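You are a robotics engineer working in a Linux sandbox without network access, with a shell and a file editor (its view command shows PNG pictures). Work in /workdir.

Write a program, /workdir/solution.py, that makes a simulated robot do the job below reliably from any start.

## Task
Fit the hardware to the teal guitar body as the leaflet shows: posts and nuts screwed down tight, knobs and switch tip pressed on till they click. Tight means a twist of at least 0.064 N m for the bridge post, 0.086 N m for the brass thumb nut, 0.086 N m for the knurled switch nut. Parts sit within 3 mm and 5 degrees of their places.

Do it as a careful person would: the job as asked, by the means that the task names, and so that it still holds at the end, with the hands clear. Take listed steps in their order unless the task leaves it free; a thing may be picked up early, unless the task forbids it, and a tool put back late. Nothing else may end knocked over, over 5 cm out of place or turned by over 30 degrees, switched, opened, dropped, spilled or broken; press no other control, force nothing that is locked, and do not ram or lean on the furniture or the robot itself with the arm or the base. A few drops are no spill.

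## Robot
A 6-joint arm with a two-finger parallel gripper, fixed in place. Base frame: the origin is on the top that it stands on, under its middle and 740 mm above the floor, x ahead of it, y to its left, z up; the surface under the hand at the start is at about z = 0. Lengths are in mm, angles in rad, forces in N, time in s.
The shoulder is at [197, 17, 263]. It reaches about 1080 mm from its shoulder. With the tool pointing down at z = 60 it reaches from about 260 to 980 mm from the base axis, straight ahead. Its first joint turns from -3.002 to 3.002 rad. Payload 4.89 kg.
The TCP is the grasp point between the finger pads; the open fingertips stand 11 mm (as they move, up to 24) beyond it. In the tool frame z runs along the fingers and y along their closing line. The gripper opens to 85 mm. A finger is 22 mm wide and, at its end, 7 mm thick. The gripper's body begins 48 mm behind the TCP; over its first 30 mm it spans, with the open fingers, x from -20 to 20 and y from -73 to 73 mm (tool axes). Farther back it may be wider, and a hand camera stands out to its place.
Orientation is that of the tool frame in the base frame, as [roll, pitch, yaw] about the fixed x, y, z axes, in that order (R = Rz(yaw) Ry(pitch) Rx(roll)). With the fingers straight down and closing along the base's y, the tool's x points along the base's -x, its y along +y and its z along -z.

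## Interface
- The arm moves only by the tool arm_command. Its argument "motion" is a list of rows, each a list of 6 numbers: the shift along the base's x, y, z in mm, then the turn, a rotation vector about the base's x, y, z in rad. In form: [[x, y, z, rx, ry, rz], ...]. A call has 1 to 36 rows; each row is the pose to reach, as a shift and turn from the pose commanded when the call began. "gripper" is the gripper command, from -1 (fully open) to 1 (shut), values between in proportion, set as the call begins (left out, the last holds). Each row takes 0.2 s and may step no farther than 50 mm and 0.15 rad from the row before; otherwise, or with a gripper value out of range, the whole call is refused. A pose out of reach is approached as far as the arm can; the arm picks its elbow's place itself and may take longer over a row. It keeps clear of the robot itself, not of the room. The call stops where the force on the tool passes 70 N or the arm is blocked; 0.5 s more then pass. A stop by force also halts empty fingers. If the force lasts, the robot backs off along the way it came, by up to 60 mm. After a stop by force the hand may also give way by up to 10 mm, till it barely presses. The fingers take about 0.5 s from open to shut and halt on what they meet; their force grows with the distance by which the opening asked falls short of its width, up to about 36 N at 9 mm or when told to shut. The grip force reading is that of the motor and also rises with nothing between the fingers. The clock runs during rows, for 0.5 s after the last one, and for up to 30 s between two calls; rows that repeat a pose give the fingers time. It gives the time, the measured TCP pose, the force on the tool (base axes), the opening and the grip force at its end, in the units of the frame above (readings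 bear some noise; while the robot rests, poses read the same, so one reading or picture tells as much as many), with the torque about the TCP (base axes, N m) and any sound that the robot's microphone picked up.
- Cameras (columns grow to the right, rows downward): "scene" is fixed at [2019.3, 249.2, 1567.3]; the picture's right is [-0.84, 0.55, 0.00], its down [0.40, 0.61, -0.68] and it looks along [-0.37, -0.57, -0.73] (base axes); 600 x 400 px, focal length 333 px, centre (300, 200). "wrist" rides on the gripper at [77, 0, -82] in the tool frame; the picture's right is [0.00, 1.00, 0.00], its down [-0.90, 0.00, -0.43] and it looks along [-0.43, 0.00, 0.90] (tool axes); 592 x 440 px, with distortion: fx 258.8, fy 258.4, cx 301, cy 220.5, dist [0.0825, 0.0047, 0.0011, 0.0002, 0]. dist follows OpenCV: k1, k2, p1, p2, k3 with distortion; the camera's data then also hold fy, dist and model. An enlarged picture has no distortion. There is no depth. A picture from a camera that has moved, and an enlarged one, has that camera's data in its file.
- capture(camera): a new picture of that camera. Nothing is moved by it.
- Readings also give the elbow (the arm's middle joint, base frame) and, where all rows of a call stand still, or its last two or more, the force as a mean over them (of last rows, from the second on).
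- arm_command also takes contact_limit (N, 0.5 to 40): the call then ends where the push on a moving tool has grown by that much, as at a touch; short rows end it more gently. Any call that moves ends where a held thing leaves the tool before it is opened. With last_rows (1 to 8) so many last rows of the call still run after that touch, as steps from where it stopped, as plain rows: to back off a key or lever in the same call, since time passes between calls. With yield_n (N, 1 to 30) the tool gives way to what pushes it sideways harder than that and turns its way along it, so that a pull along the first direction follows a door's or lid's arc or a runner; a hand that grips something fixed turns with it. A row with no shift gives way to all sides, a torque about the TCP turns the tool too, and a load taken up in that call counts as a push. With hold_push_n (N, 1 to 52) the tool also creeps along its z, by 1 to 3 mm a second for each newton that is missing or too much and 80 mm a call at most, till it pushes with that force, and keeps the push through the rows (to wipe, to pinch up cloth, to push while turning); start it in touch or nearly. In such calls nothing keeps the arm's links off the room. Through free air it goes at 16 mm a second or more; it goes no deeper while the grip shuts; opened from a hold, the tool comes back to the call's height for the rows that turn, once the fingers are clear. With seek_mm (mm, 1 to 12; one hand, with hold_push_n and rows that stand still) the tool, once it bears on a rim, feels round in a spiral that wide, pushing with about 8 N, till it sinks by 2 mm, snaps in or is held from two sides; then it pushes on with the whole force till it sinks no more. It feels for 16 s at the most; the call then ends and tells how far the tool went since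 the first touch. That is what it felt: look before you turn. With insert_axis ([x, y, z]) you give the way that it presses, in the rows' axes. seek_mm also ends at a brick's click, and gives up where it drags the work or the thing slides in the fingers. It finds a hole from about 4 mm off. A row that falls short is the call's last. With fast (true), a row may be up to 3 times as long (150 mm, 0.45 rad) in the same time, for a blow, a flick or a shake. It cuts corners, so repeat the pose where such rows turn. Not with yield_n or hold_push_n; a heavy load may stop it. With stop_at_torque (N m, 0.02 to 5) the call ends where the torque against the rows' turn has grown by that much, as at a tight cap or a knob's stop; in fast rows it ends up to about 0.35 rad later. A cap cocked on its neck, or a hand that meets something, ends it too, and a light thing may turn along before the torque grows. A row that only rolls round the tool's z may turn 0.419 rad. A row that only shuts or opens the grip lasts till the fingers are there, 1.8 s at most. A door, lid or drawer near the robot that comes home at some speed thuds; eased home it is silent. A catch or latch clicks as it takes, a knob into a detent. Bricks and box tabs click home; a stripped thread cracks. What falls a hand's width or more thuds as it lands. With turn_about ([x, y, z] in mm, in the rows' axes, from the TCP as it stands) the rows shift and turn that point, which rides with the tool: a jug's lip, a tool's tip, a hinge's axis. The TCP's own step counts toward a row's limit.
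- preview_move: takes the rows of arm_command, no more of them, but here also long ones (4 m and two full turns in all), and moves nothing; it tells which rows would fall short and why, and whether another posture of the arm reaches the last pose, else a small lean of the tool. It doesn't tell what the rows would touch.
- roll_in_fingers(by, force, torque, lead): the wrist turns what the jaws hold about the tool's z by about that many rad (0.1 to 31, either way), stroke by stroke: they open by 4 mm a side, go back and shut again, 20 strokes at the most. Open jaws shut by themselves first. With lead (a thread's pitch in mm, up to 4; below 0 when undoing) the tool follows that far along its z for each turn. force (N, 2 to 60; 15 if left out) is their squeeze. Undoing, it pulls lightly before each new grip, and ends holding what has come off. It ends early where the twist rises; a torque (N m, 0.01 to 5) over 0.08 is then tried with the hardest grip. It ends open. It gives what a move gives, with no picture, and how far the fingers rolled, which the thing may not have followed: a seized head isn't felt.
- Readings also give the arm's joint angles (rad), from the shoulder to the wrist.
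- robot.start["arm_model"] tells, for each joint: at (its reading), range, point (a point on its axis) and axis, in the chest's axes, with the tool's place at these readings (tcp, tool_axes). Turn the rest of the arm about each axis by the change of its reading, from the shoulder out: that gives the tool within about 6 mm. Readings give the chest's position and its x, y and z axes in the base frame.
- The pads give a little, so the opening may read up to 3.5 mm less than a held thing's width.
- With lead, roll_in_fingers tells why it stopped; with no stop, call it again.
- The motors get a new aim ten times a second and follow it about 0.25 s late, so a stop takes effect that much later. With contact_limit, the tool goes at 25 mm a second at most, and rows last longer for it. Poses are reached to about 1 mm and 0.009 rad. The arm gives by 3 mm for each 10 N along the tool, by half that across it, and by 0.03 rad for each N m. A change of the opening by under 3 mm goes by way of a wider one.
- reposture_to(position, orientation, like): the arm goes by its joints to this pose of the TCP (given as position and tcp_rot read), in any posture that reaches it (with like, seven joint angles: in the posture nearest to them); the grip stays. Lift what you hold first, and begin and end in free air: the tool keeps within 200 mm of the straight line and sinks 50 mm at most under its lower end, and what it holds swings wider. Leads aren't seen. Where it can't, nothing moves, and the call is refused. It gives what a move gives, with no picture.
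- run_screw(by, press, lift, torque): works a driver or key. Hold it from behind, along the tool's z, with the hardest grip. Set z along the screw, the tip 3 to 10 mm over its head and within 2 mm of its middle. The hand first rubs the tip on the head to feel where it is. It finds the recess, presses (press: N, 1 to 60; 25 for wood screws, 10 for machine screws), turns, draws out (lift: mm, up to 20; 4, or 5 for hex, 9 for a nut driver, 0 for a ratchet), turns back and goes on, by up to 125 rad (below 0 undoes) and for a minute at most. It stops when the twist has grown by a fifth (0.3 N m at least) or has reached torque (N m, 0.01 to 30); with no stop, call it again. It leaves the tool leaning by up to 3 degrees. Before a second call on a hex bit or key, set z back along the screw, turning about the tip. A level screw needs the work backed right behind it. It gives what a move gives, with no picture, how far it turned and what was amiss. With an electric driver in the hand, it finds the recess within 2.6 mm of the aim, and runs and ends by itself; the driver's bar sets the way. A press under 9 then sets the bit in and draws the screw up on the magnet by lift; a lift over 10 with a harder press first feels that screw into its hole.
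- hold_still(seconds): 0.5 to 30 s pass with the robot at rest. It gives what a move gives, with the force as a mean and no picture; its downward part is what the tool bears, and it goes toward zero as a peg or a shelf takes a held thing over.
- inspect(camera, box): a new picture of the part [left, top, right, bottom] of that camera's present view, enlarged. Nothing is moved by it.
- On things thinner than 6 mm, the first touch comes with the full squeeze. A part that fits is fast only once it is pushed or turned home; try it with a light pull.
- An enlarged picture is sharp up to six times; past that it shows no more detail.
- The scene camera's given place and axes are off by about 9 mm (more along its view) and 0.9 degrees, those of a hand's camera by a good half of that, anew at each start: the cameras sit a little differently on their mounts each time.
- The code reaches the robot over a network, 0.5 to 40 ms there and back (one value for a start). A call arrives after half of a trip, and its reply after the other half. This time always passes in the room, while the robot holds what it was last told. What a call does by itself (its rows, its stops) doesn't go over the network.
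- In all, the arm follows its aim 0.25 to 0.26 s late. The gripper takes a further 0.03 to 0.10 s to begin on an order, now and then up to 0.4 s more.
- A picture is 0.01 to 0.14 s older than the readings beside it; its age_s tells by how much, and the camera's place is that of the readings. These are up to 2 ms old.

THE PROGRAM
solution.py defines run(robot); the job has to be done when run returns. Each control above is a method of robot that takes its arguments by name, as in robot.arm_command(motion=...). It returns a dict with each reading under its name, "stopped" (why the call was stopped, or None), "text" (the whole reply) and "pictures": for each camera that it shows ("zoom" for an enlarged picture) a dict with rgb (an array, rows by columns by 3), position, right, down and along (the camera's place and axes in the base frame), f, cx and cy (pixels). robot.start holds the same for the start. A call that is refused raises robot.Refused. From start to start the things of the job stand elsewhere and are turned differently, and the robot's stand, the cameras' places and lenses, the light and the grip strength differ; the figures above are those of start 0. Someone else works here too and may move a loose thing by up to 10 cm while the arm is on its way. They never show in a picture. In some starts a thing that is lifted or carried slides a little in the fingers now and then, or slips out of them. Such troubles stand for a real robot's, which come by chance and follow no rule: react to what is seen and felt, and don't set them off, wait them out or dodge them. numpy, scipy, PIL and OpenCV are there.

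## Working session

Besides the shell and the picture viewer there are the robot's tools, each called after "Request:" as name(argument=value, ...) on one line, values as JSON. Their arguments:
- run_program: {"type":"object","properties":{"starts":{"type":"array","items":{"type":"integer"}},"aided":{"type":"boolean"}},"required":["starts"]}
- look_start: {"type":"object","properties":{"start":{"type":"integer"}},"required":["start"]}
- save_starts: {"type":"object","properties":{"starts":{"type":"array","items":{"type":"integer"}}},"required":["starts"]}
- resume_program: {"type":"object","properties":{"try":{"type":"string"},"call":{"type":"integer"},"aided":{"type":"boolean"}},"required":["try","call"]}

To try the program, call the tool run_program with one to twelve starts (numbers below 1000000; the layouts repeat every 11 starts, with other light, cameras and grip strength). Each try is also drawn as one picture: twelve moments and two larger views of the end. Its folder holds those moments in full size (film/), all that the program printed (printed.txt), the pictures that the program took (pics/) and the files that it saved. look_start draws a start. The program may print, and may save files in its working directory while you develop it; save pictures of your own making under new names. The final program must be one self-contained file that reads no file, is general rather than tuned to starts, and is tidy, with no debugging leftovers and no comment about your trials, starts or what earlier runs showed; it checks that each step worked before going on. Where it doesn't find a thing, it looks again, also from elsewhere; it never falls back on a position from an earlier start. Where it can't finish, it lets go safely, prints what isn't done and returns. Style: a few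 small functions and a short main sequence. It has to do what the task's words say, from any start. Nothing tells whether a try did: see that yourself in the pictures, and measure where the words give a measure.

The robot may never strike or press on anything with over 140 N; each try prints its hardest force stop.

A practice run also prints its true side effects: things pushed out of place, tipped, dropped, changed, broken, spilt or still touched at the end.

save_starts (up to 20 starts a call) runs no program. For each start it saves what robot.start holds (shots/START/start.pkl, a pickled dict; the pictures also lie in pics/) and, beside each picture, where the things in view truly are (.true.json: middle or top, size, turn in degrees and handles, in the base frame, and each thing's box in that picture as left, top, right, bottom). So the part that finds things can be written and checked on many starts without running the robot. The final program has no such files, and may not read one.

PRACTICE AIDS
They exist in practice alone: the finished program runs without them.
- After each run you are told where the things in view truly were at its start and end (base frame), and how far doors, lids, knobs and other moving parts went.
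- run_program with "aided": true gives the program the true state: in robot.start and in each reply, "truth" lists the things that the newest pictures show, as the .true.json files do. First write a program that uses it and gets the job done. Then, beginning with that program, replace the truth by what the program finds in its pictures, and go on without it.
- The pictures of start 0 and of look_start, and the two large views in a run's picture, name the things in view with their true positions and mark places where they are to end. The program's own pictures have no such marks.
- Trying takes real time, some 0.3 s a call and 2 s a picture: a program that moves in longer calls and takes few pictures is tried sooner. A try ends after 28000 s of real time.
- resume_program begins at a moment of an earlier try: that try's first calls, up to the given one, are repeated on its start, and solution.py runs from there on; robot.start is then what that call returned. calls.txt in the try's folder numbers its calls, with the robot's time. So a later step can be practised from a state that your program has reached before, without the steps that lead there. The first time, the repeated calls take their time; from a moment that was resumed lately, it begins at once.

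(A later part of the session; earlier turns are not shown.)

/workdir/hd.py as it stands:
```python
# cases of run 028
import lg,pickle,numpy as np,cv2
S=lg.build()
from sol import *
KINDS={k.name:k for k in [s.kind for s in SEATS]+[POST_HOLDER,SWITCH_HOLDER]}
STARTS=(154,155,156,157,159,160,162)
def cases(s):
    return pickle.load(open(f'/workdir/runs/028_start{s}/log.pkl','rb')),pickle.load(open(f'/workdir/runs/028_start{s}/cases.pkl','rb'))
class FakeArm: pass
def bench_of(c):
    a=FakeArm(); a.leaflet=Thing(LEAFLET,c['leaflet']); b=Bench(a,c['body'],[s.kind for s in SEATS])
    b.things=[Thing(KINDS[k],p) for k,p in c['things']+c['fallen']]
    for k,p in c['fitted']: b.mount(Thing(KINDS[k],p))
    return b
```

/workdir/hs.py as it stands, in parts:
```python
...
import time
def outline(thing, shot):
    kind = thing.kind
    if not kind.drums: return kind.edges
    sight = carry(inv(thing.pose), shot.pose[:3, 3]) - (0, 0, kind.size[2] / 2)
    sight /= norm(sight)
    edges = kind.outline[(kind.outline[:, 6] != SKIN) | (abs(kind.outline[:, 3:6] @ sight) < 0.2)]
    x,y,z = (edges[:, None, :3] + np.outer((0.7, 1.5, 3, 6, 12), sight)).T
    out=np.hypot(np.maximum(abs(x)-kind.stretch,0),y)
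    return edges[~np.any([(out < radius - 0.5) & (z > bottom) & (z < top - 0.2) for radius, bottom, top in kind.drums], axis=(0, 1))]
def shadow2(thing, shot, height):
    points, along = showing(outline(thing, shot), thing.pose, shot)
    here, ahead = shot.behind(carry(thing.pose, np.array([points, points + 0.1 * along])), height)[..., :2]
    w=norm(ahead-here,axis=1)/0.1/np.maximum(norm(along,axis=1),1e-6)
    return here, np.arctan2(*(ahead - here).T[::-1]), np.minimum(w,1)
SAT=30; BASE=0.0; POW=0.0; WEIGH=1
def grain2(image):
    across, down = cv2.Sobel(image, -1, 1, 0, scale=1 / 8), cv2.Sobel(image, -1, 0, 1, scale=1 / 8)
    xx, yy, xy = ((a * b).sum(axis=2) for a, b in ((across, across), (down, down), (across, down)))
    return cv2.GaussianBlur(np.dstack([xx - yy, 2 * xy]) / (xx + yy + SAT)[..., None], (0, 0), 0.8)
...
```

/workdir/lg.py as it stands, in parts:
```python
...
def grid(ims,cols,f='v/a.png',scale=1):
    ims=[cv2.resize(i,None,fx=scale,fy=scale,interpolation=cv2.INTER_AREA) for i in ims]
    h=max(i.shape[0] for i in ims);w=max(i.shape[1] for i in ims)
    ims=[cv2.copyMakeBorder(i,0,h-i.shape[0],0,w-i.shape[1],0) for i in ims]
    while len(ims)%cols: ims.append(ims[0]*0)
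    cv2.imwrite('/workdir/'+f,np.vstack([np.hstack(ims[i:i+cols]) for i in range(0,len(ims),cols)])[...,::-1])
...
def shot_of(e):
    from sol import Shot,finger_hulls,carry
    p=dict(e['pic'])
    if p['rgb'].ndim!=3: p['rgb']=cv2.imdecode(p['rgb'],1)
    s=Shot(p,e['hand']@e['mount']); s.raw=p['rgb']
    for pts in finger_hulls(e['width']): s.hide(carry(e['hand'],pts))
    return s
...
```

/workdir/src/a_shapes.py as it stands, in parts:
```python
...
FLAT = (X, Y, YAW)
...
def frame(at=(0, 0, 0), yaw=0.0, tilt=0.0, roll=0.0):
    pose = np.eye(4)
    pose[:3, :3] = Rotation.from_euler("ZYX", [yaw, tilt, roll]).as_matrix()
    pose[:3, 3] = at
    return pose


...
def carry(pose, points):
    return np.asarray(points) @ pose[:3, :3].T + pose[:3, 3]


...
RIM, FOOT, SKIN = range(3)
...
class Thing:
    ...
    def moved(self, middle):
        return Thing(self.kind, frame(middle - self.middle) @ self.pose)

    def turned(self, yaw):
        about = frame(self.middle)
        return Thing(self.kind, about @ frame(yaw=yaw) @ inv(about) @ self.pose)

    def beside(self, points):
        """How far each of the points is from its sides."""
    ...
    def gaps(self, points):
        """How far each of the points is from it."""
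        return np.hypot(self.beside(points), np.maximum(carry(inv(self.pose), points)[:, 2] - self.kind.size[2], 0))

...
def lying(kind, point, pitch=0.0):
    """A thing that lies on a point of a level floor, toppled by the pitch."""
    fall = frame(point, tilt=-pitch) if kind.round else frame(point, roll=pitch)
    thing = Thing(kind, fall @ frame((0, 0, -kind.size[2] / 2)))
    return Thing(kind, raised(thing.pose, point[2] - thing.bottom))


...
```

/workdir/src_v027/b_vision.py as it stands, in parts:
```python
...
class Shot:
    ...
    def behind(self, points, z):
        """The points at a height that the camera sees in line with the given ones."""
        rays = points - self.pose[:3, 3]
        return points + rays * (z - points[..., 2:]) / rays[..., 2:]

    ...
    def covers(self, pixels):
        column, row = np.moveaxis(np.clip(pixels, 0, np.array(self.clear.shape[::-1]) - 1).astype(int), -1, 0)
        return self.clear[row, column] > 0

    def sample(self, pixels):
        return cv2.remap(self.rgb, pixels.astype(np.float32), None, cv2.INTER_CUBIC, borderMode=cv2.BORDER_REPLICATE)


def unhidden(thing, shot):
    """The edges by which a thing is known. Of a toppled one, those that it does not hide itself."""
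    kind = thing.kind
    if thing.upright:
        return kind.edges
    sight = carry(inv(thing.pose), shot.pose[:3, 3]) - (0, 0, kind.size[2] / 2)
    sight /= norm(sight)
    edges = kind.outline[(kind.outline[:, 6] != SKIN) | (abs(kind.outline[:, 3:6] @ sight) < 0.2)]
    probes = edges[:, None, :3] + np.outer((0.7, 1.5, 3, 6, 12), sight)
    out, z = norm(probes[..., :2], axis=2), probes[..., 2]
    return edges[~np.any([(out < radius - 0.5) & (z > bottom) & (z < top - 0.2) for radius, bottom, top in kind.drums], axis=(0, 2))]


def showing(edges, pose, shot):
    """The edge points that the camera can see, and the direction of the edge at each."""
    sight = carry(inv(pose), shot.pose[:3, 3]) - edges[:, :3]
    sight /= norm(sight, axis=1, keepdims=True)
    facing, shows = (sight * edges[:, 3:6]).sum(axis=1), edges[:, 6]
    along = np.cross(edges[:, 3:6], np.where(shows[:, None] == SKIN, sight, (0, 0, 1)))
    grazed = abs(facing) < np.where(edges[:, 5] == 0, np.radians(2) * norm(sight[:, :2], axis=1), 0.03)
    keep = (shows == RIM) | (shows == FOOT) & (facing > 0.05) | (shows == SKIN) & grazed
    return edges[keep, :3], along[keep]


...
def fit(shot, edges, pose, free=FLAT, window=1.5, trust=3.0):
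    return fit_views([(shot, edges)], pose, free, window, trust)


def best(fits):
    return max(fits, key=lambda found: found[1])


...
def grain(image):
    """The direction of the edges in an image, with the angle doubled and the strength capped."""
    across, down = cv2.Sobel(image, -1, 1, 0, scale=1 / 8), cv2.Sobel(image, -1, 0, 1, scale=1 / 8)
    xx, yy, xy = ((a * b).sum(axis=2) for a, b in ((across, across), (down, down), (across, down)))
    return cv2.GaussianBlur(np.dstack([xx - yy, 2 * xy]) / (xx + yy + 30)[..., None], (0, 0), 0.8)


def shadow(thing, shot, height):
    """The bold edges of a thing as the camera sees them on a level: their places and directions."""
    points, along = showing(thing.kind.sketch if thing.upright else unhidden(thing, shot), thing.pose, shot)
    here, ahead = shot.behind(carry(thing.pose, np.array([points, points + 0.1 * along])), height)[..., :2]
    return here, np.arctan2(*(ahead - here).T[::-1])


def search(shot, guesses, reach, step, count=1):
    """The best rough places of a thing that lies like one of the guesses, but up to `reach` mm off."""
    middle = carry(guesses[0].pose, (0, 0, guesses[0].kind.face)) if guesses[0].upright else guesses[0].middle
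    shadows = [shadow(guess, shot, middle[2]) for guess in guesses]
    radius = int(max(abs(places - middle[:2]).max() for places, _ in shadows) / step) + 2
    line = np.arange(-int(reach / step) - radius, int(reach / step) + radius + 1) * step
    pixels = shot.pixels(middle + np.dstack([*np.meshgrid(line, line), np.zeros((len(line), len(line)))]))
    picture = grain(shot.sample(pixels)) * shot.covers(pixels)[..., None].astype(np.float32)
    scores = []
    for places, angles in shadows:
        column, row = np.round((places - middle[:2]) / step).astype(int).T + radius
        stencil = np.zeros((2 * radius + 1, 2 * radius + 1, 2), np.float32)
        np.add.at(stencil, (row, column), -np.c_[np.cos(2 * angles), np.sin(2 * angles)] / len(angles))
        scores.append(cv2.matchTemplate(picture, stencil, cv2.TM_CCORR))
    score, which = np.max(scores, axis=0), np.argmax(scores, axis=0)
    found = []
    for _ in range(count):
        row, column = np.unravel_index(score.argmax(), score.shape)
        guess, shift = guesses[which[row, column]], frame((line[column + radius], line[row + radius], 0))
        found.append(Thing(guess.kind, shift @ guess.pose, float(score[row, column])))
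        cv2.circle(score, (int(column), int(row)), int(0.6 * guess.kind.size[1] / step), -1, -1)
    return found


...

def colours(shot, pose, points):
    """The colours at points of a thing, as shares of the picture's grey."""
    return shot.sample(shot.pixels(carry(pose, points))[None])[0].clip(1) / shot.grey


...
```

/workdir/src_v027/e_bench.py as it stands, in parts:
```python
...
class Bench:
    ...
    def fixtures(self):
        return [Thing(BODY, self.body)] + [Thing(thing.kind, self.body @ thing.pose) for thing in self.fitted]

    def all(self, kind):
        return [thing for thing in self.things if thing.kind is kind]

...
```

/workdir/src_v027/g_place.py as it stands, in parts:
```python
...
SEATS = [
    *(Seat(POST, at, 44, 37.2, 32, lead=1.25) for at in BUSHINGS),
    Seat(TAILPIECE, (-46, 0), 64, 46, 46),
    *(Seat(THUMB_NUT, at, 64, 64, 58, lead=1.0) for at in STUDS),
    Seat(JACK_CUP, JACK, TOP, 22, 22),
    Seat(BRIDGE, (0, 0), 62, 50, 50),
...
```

View /workdir/v/a.png

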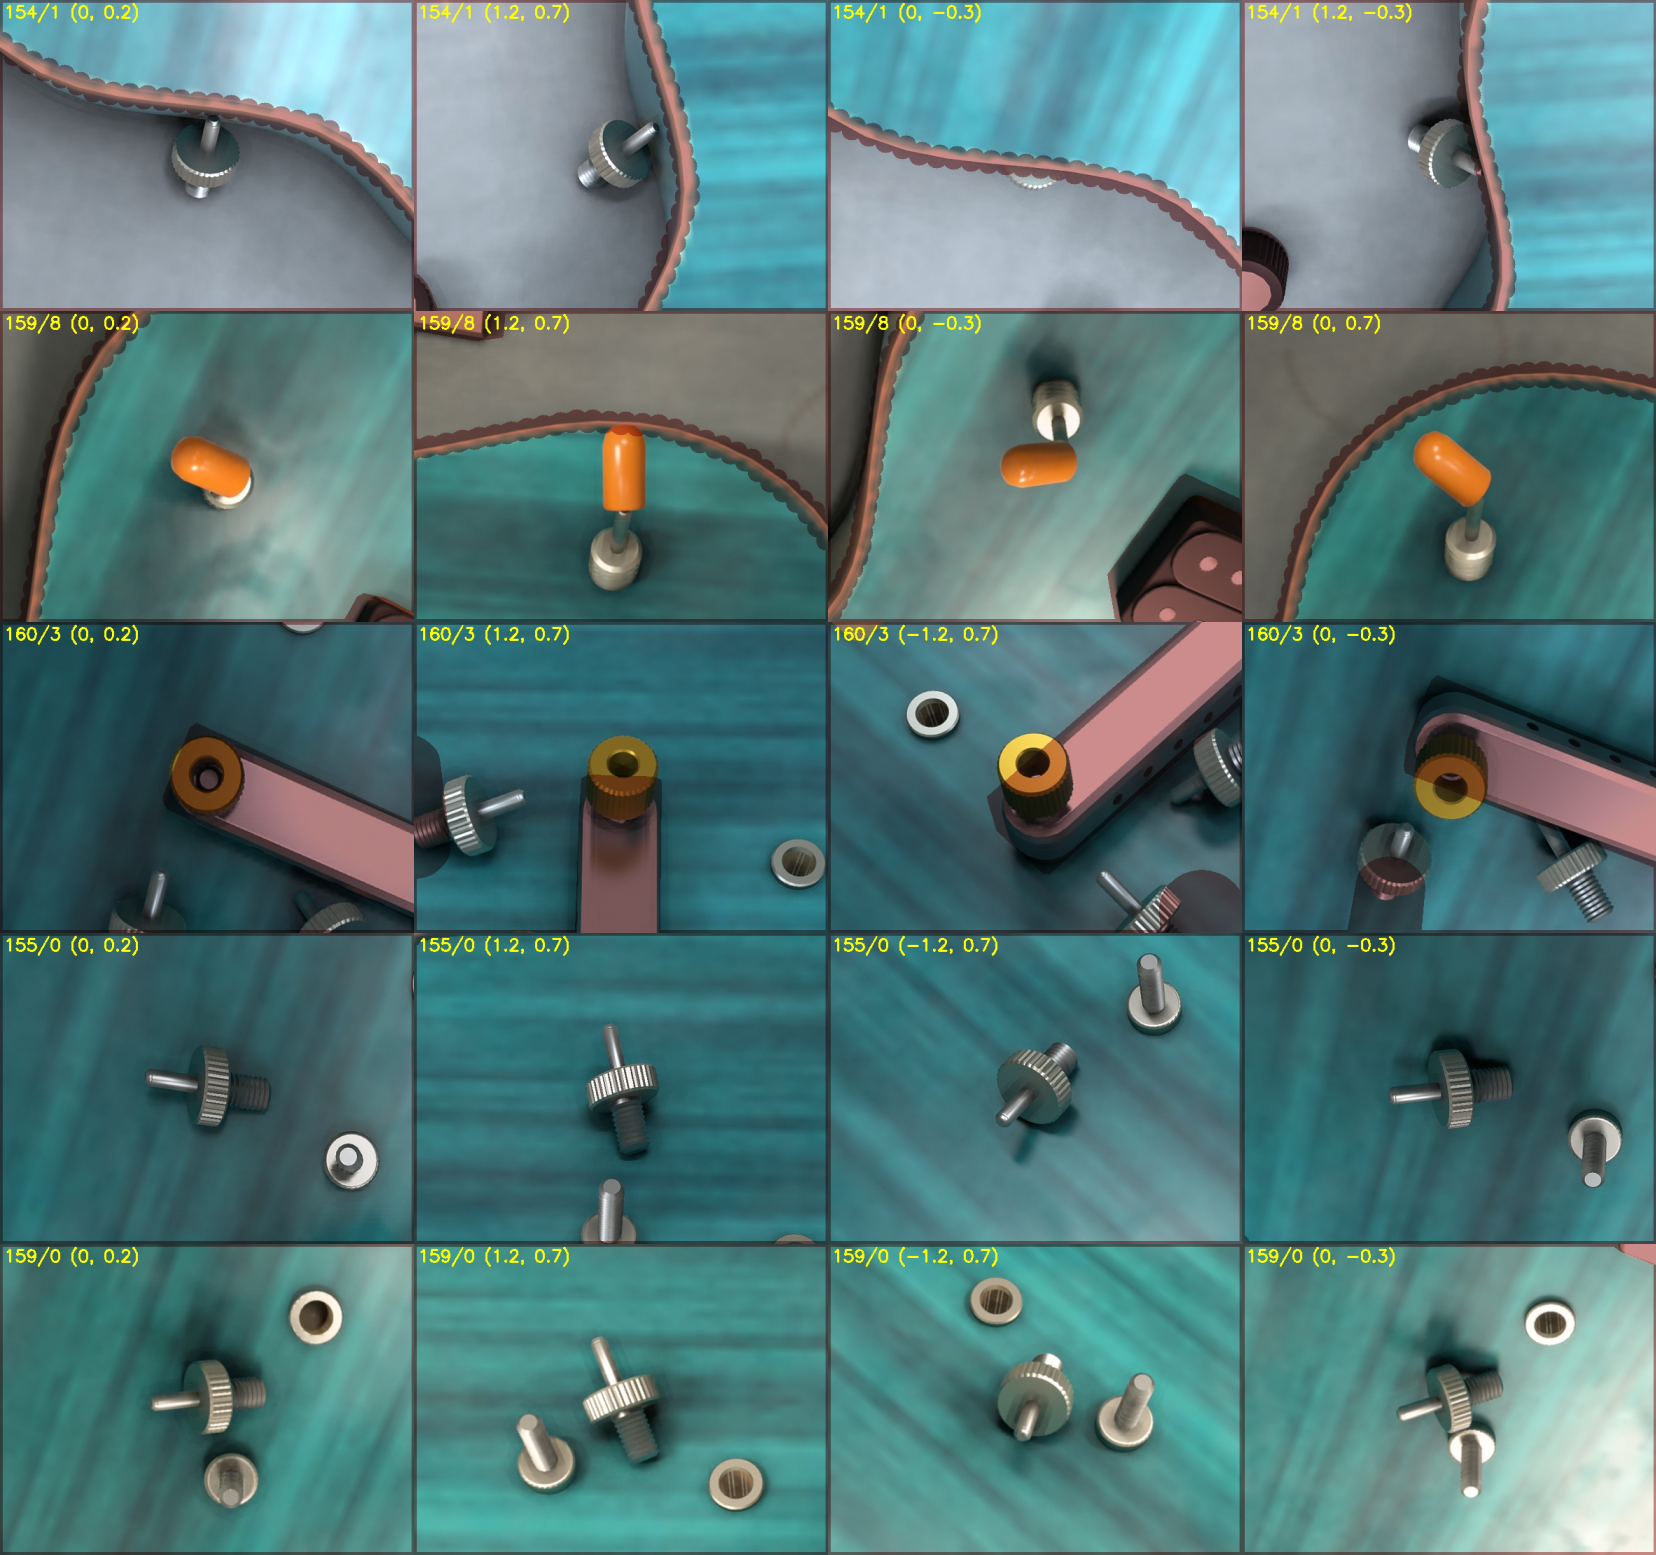

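```bash
cd /workdir && python - <<'E'
s=open('src/b_vision.py').read()
i=s.index('def unhidden'); j=s.index('def showing')
s=s[:i]+'''def outline(thing, shot):
    """All the edges of a thing that it does not hide itself."""
    kind = thing.kind
    sight = carry(inv(thing.pose), shot.pose[:3, 3]) - (0, 0, kind.size[2] / 2)
    sight /= norm(sight)
    edges = kind.outline[(kind.outline[:, 6] != SKIN) | (abs(kind.outline[:, 3:6] @ sight) < 0.2)]
    x, y, z = (edges[:, None, :3] + np.outer((0.7, 1.5, 3, 6, 12), sight)).T
    out, hidden = np.hypot(np.maximum(abs(x) - kind.stretch, 0), y), np.zeros(len(edges), bool)
    for radius, bottom, top in kind.drums:
        hidden |= ((out < radius - 0.5) & (z > bottom) & (z < top - 0.2)).any(axis=0)
    return edges[~hidden]


def known_edges(thing, shot):
    return thing.kind.edges if thing.upright else outline(thing, shot)


'''+s[j:]
i=s.index('def shadow'); j=s.index('def colours')
s=s[:i]+'''def shadow(edges, pose, shot, middle):
    """Edges as the camera sees them on the level of a point: their places from that point, and their grain."""
    points, along = showing(edges, pose, shot)
    here, ahead = shot.behind(carry(pose, np.array([points, points + 0.1 * along])), middle[2])[..., :2]
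    angles = 2 * np.arctan2(*(ahead - here).T[::-1])
    return here - middle[:2], -np.c_[np.cos(angles), np.sin(angles)] / len(angles)


def likeness(shot, shadows, middle, shifts, step):
    """How well each of the shadows matches the picture after each of the shifts."""
    cells = np.round((shot.behind(middle + shifts, middle[2]) - middle)[:, :2] / step).astype(int)
    half, radius = abs(cells).max(), int(max(abs(places).max() for places, _ in shadows) / step) + 2
    line = np.arange(-half - radius, half + radius + 1) * step
    pixels = shot.pixels(middle + np.dstack([*np.meshgrid(line, line), np.zeros((len(line), len(line)))]))
    picture, scores = grain(shot.sample(pixels)) * shot.covers(pixels)[..., None].astype(np.float32), []
    for places, grains in shadows:
        stencil = np.zeros((2 * radius + 1, 2 * radius + 1, 2), np.float32)
        np.add.at(stencil, tuple(np.round(places / step).astype(int).T[::-1] + radius), grains)
        scores.append(cv2.matchTemplate(picture, stencil, cv2.TM_CCORR)[cells[:, 1] + half, cells[:, 0] + half])
    return np.array(scores)


def search(shots, guesses, reach, step, count=1, rise=0):
    """The best rough places of a thing that lies like one of the guesses, but up to `reach` mm aside and
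    `rise` mm higher or lower. One that stands at a known height is matched by its sketch alone."""
    kind, plain = guesses[0].kind, guesses[0].upright and not rise
    middle = carry(guesses[0].pose, (0, 0, kind.face)) if plain else guesses[0].middle
    line, score = np.arange(-int(reach / step), int(reach / step) + 1) * step, 0
    shifts = np.stack(np.meshgrid(line, line, line[abs(line) <= rise] if rise <= reach else None), axis=-1).reshape(-1, 3)
    for shot in shots:
        shadows = [shadow(kind.sketch if plain else outline(guess, shot), guess.pose, shot, middle) for guess in guesses]
        score = score + likeness(shot, shadows, middle, shifts, step) / len(shots)
    score, which, found = score.max(axis=0), score.argmax(axis=0), []
    for _ in range(count):
        top = score.argmax()
        found.append(Thing(kind, frame(shifts[top]) @ guesses[which[top]].pose, float(score[top])))
        score[norm(shifts - shifts[top], axis=1) < 0.6 * kind.size[1]] = -1
    return found


def locate(shot, guess, reach, turn=10):
    """A thing as it shows in a close picture, up to `reach` mm and `turn` degrees from the guess.
    Its merit is over 1 where it is truly there."""
    kind, free = guess.kind, (X, Y) if guess.aimless else FLAT
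    yaws = [0] if guess.aimless else np.radians(np.arange(-turn, turn + 1, 5 if kind.round else 2))
    rough = search([shot], [guess.turned(yaw) for yaw in yaws], reach, 0.3 if kind.round else 0.7)[0]
    pose, share = best(fit(shot, known_edges(rough, shot), rough.pose, free, window) for window in (0.7, 1.5))
    return Thing(kind, pose, rough.merit + share)


'''+s[j:]
s=s.replace("line[abs(line) <= rise] if rise <= reach else None","np.arange(-rise, rise + 0.1, 2 * step)")
open('src/b_vision.py','w').write(s)
import re
for f in ('d_body','e_bench'):
    s=open(f'src/{f}.py').read(); s=s.replace('search(shot,','search([shot],').replace('unhidden','known_edges'); open(f'src/{f}.py','w').write(s)
E
cat > hz.py <<'E'
# coarse stage, cached
import sys,time
from hd import *
def stances(kind,middle,every=20):
    out=[]
    for pitch in (0,*kind.topples):
        t=lying(kind,(0,0,0),pitch).moved(middle)
        deg=[0] if t.aimless else np.arange(0,360,every) if kind.round else np.arange(0,360 if 0<pitch<3 else 180,every/4)
        out+=[t.turned(y) for y in np.radians(deg)]
    return out
if __name__=='__main__':
  nv=int(sys.argv[2]); R={}
  for s in eval(sys.argv[1]):
    L,C=cases(s)
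    for n,c in enumerate(C):
        t=c['truth']; kind=KINDS[c['kind']]
        if not t or t['tilt']==0 and n%3: continue
        t0=time.time()
        shots=[lg.shot_of(L[v['wide']]) for v in c['views'][:nv]]
        out=[]
        for x,y,z in product((-60,0,60),(-60,0,60),(14,54)):
            out+=search(shots,stances(kind,np.r_[c['point'][:2]+(x,y),z]),31,1.0 if kind.round else 1.6,4,20)
        R[s,n]=[(o.pose,o.merit) for o in out]; print(s,n,round(time.time()-t0),end=' | ',flush=True)
  pickle.dump(R,open(f'co_{nv}_{eval(sys.argv[1])[0]}.pkl','wb'))
E
export OMP_NUM_THREADS=1 OPENBLAS_NUM_THREADS=1
(timeout 3000 python hz.py "(154,155,156,162)" 4 > o1.txt 2>&1 &) ; timeout 3000 python hz.py "(157,159,160)" 4 > o2.txt 2>&1; sleep 20; cat o1.txt o2.txt
```

```text
154 0 28 | 154 1 28 | 154 3 9 | 154 4 12 | 154 6 9 | 154 7 58 | 154 8 11 | 154 9 11 | 154 10 15 | 154 11 13 | 155 0 29 | 155 3 13 | 155 4 58 | 155 6 58 | 155 9 15 | 156 0 30 | 156 2 46 | 156 3 9 | 156 4 13 | 157 0 28 | 157 3 9 | 157 4 12 | 157 5 53 | 157 6 9 | 157 8 10 | 157 9 11 | 157 11 14 | 159 0 28 | 159 1 30 | 159 2 46 | 159 3 10 | 159 4 13 | 159 6 10 | 159 7 57 | 159 8 10 | 159 9 11 | 159 10 15 | 160 0 28 | 160 3 9 | 160 6 10 | 160 9 10 | 160 10 14 | 
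```

```bash
cd /workdir && sleep 45; cat o1.txt; cat > hy.py <<'E'
import sys,time,glob
from hd import *
ORDER=lambda c:[s for s in SEATS if s.kind.name==c['kind']]
def has_room(b,thing,seats):
    middle=thing.middle; local=carry(inv(b.body),middle)
    for seat in seats:
        if norm(local[:2]-seat.at)<8: return thing.bottom>seat.home-4
    body,*others=b.fixtures()+b.things
    floor=28 if body.beside([middle])[0]==0 else -4
    return thing.bottom>floor and all(o.gaps([middle+(0,0,2)])[0]>0 for o in others)
def load(nv):
    R={}
    for f in glob.glob(f'co_{nv}_*.pkl'): R.update(pickle.load(open(f,'rb')))
    return R
def ranked(c,out):
    kind=KINDS[c['kind']]; b=bench_of(c); keep=[]
    for t in sorted([Thing(kind,*o) for o in out],key=lambda t:-t.merit):
        if has_room(b,t,ORDER(c)) and all(norm(t.middle-o.middle)>12 for o in keep): keep.append(t)
    return keep
if __name__=='__main__':
  R=load(int(sys.argv[1])); last=None
  for (s,n),out in sorted(R.items()):
    if s!=last: L,C=cases(s); last=s
    c=C[n]; t=c['truth']; kind=KINDS[c['kind']]; m=np.array(t['centre'],float); K=ranked(c,out)
    tol=7 if kind.round else 12
    rank=[i for i,r in enumerate(K) if norm(r.middle-m)<tol]; fa=[r.merit for r in K if norm(r.middle-m)>=tol]
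    print(s,n,f'{kind.name:18s}',f"{t['tilt']:3d}",'rank',rank[:1],*([round(K[rank[0]].merit,2),round(np.degrees(np.arccos(np.clip(K[rank[0]].pose[2,2],-1,1)))),(K[rank[0]].middle-m).round()] if rank else []),'false',np.array(fa[:3]))
E
python hy.py 4
```

```text
154 0 28 | 154 1 28 | 154 3 9 | 154 4 12 | 154 6 9 | 154 7 58 | 154 8 11 | 154 9 11 | 154 10 15 | 154 11 13 | 155 0 29 | 155 3 13 | 155 4 58 | 155 6 58 | 155 9 15 | 156 0 30 | 156 2 46 | 156 3 9 | 156 4 13 | 156 6 57 | 156 9 15 | 162 0 29 | 162 3 12 | 162 4 58 | 162 6 55 | 162 9 13 | 154 0 bridge post          0 rank [0] 0.52 0 [-0.  0.  0.] false [0.22 0.2  0.2 ]
154 1 bridge post         37 rank [] false [0.43 0.31 0.29]
154 3 brass thumb nut      0 rank [0] 0.84 0 [-0. -1. -1.] false [0.48 0.48 0.46]
154 4 jack cup            79 rank [] false [0.43 0.42 0.37]
154 6 switch nut           0 rank [0] 0.78 0 [-1.  0. -2.] false [0.47 0.43 0.42]
154 7 slim white pickup  180 rank [0] 0.76 180 [-0. -2. -1.] false [0.45 0.44 0.42]
154 8 switch tip          90 rank [0] 0.58 90 [-1.  0.  0.] false [0.45 0.41 0.4 ]
154 9 control knob        90 rank [0] 0.58 90 [ 0. -1.  0.] false [0.28 0.23 0.23]
154 10 wide pickup ring    18 rank [0] 0.54 0 [ 0.  1. -2.] false [0.43 0.42 0.31]
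154 11 slim pickup ring   162 rank [0] 0.72 0 [ 0.  0. -3.] false [0.51 0.35 0.35]
155 0 bridge post         65 rank [0] 0.3 67 [ 0.  1. -1.] false [0.29 0.2  0.2 ]
155 3 jack cup            46 rank [0] 0.4 180 [ 5. -1.  3.] false [0.29 0.28 0.28]
155 4 saddle bridge       90 rank [2] 0.51 90 [-7.  3. -1.] false [0.52 0.52 0.48]
155 6 slim white pickup   44 rank [0] 0.64 180 [ 2. -3. -3.] false [0.5  0.45 0.41]
155 9 wide pickup ring     0 rank [0] 0.63 0 [-1. -1. -2.] false [0.42 0.36 0.33]
156 0 bridge post          0 rank [0] 0.53 0 [ 0. -1.  1.] false [0.33 0.22 0.21]
156 2 tailpiece          180 rank [0] 0.77 0 [ 0.  0. -1.] false [0.43 0.38 0.37]
156 3 brass thumb nut      0 rank [0] 0.82 0 [-0. -1. -1.] false [0.44 0.43 0.4 ]
156 4 jack cup            79 rank [] false [0.43 0.38 0.37]
156 6 slim white pickup    0 rank [0] 0.72 180 [-1. -1. -1.] false [0.52 0.41 0.38]
156 9 wide pickup ring     0 rank [0] 0.68 0 [ 0.  0. -0.] false [0.34 0.32 0.26]
157 0 bridge post          0 rank [0] 0.47 0 [ 1. -1. -1.] false [0.38 0.3  0.28]
157 3 brass thumb nut      0 rank [0] 0.83 0 [ 1.  0. -1.] false [0.53 0.51 0.37]
157 4 jack cup            79 rank [0] 0.34 79 [-1. -0.  1.] false [0.34 0.32 0.31]
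157 5 saddle bridge      180 rank [0] 0.72 180 [2. 0. 2.] false [0.47 0.47 0.45]
157 6 switch nut           0 rank [0] 0.8 0 [-0. -1. -2.] false [0.41 0.4  0.4 ]
157 8 switch tip          90 rank [0] 0.57 90 [-0.  1.  0.] false [0.39 0.39 0.39]
157 9 control knob         0 rank [0] 0.64 0 [-0.  0. -2.] false [0.36 0.34 0.34]
157 11 black pickup        15 rank [0] 0.31 0 [-0.  2. -4.] false [0.24 0.16 0.15]
159 0 bridge post         65 rank [0] 0.31 120 [-0.  1.  3.] false [0.29 0.22 0.22]
159 1 bridge post         90 rank [0] 0.34 90 [ 1. -1. -1.] false [0.3  0.25 0.24]
159 2 tailpiece           90 rank [0] 0.64 90 [-0.  1. -1.] false [0.52 0.47 0.45]
159 3 brass thumb nut      0 rank [0] 0.83 0 [ 1.  0. -1.] false [0.46 0.45 0.44]
159 4 jack cup            79 rank [1] 0.41 79 [0. 0. 1.] false [0.47 0.29 0.21]
159 6 switch nut         180 rank [0] 0.75 0 [ 0.  1. -2.] false [0.5 0.4 0.4]
159 7 slim white pickup   90 rank [0] 0.7 90 [ 1.  1. -1.] false [0.5  0.46 0.46]
159 8 switch tip          54 rank [0] 0.41 90 [ 2.  0. -1.] false [0.35 0.34 0.34]
159 9 control knob        24 rank [0] 0.53 180 [-0.  0. -6.] false [0.35 0.34 0.34]
159 10 wide pickup ring    16 rank [0] 0.57 0 [ 1.  1. -2.] false [0.4  0.33 0.32]
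160 0 bridge post          0 rank [0] 0.51 0 [-0.  1. -1.] false [0.22 0.22 0.22]
160 3 brass thumb nut      0 rank [0] 0.74 0 [-1.  0. -1.] false [0.37 0.34 0.33]
160 6 switch nut           0 rank [0] 0.74 0 [ 0. -0. -2.] false [0.49 0.47 0.43]
160 9 control knob         0 rank [0] 0.73 0 [ 0. -0. -2.] false [0.42 0.36 0.35]
160 10 wide pickup ring    10 rank [0] 0.66 0 [-1.  0. -3.] false [0.46 0.35 0.33]
162 0 bridge post          0 rank [0] 0.5 0 [ 1.  0. -1.] false [0.29 0.25 0.25]
162 3 jack cup             0 rank [0] 0.6 0 [ 1. -0. -1.] false [0.47 0.42 0.36]
162 4 saddle bridge        3 rank [0] 0.61 180 [ 2.  0. -3.] false [0.57 0.54 0.48]
162 6 slim white pickup    0 rank [0] 0.75 180 [1. 0. 0.] false [0.51 0.39 0.38]
162 9 slim pickup ring    50 rank [] false [0.45 0.43 0.41]
```

```bash
cd /workdir && cat > hv.py <<'E'
import sys
from hd import *
ims=[]
for a in sys.argv[1:]:
    s,n=map(int,a.split('/')); L,C=cases(s); c=C[n]; b=bench_of(c); print(a,c['truth'])
    for v in c['views'][:4]:
        sh=lg.shot_of(L[v['close']])
        im=sh.raw.copy()
        cv2.putText(im,a+' '+str(v['pose']),(5,25),0,0.8,(255,255,0),2); ims.append(im)
lg.grid(ims,4,scale=0.7)
E
python hv.py 154/4 156/4 157/4 162/9 155/4
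```

```text
154/4 {'name': 'jack cup', 'centre': [393.0, -649.0, 13.0], 'size': [29.0, 29.0, 25.0], 'yaw': -101.0, 'tilt': 79, 'foot_top_z': [-9.0, 35.0]}
156/4 {'name': 'jack cup', 'centre': [323.0, -767.0, 13.0], 'size': [29.0, 29.0, 25.0], 'yaw': -2.0, 'tilt': 79, 'foot_top_z': [-7.0, 32.0]}
157/4 {'name': 'jack cup', 'centre': [433.0, -753.0, 13.0], 'size': [29.0, 29.0, 25.0], 'yaw': 90.0, 'tilt': 79, 'foot_top_z': [-7.0, 33.0]}
162/9 {'name': 'slim pickup ring', 'centre': [418.0, 261.0, 54.0], 'size': [26.0, 88.0, 7.0], 'yaw': 175.0, 'tilt': 50, 'foot_top_z': [42.0, 67.0]}
155/4 {'name': 'saddle bridge', 'centre': [351.0, -590.0, 48.0], 'size': [13.0, 88.0, 12.0], 'yaw': 9.0, 'tilt': 90, 'foot_top_z': [42.0, 55.0]}
```

View /workdir/v/a.png

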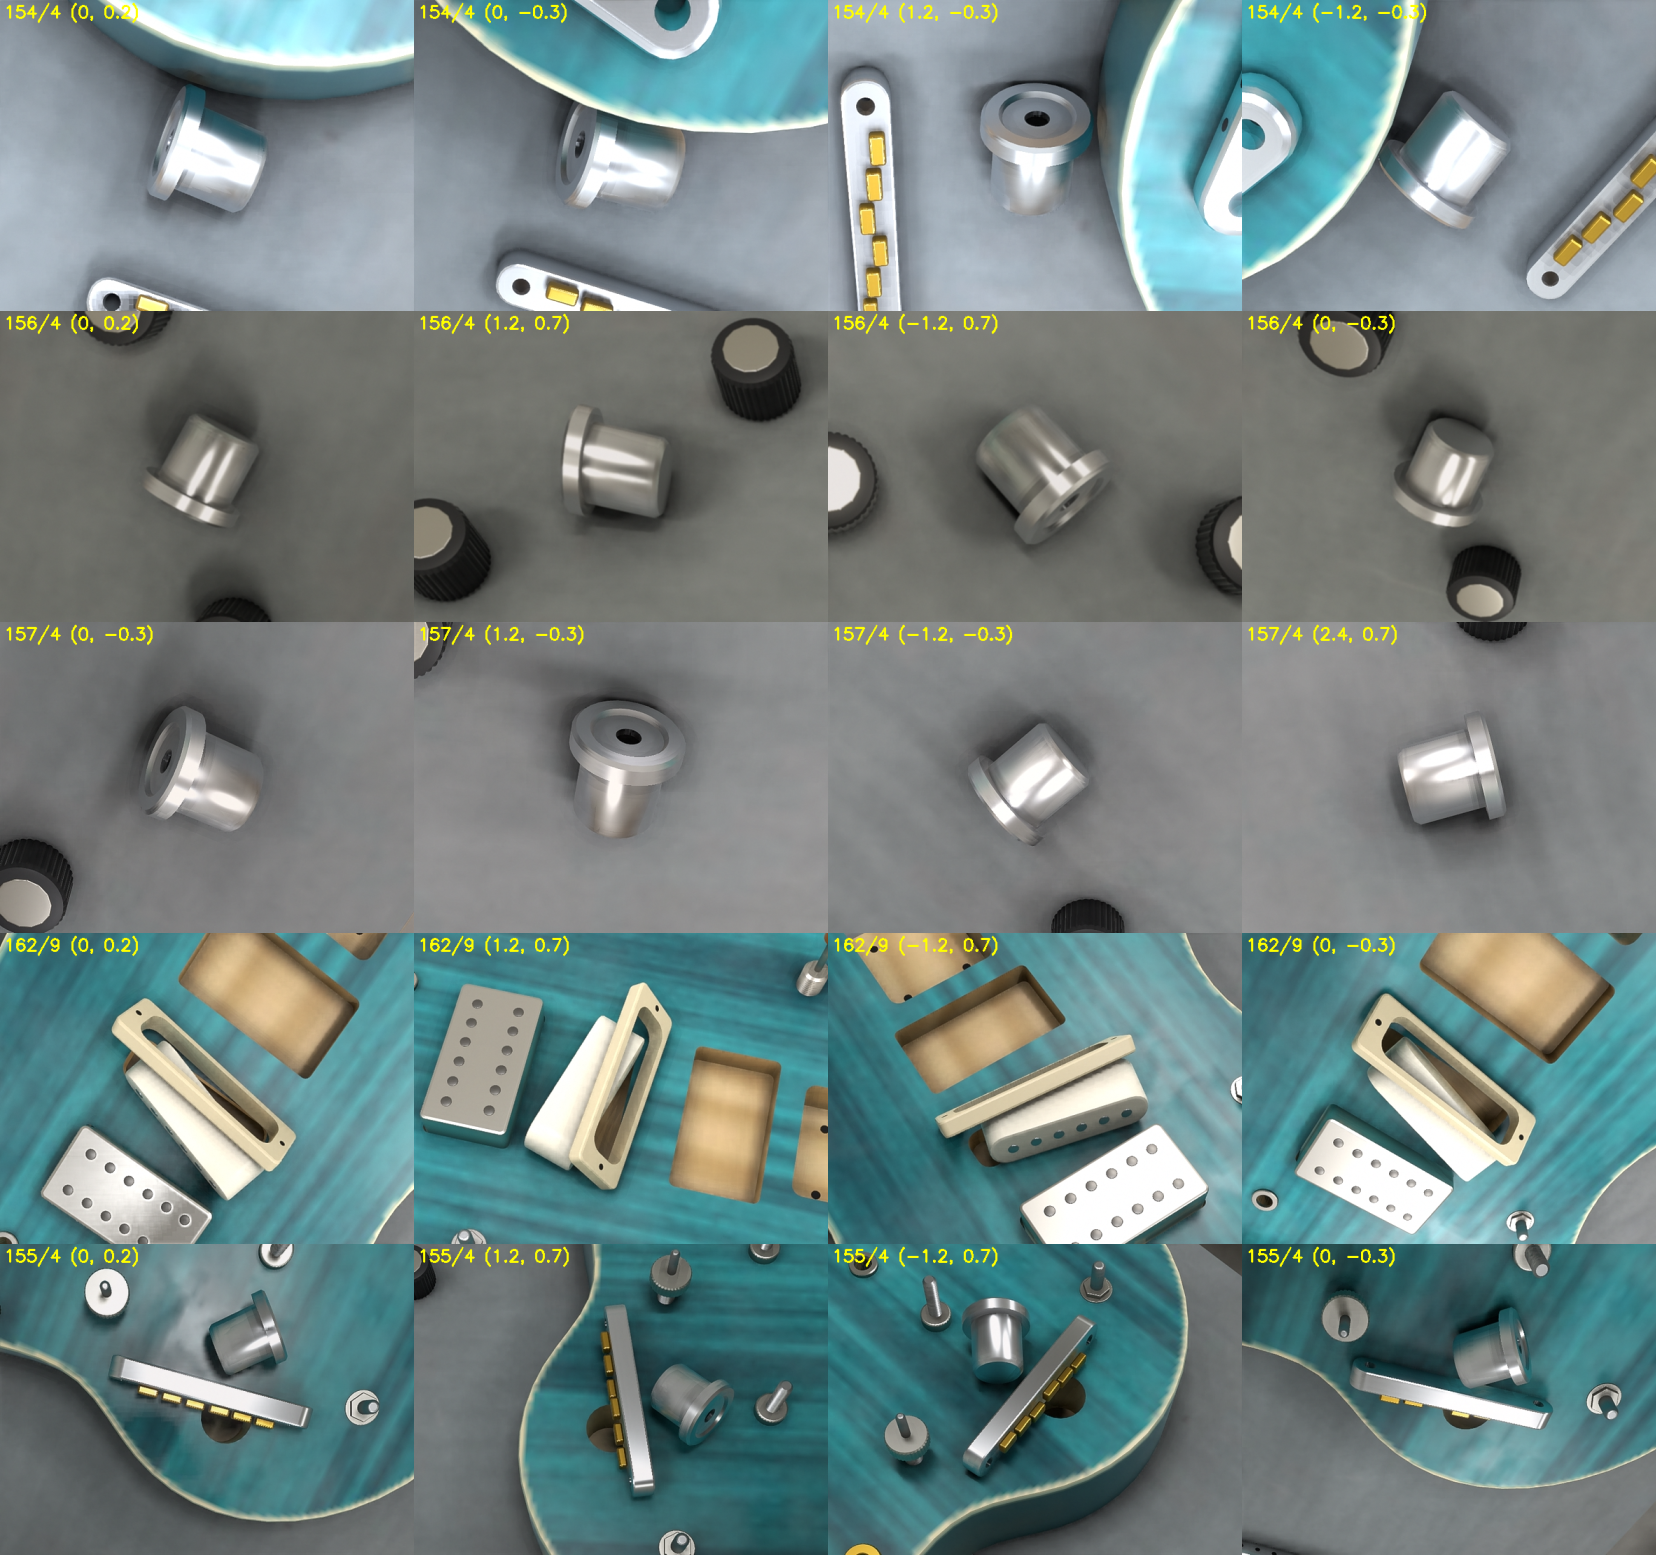

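```bash
cd /workdir && cat > hw.py <<'E'
import sys
from hy import *
R=load(int(sys.argv[1])); ims=[]
for a in sys.argv[2:]:
    s,n=map(int,a.split('/')); L,C=cases(s); c=C[n]; K=ranked(c,R[s,n])[:4]
    print(a,[(k.middle.round().tolist(),round(k.merit,2)) for k in K])
    for v in c['views'][:3]:
        sh=lg.shot_of(L[v['wide']])
        for k,col in zip(K,((255,0,0),(255,255,0),(0,255,0),(255,0,255))):
            pts,_=showing(outline(k,sh),k.pose,sh)
            for u in sh.pixels(carry(k.pose,pts)).round().astype(int):
                if 0<=u[0]<sh.raw.shape[1] and 0<=u[1]<sh.raw.shape[0]: sh.raw[u[1],u[0]]=col
        ims.append(sh.raw)
lg.grid(ims,3)
E
python hw.py 4 154/4 156/4 154/1
```

```text
154/4 [([394.0, -640.0, 22.0], 0.43), ([421.0, -628.0, 22.0], 0.42), ([377.0, -641.0, 28.0], 0.37), ([416.0, -633.0, 50.0], 0.36)]
156/4 [([301.0, -675.0, 22.0], 0.43), ([360.0, -595.0, 32.0], 0.38), ([412.0, -637.0, 54.0], 0.37), ([408.0, -635.0, 36.0], 0.32)]
154/1 [([303.0, -681.0, 16.0], 0.43), ([287.0, -606.0, 50.0], 0.31), ([286.0, -608.0, 62.0], 0.29), ([333.0, -624.0, 46.0], 0.27)]
```

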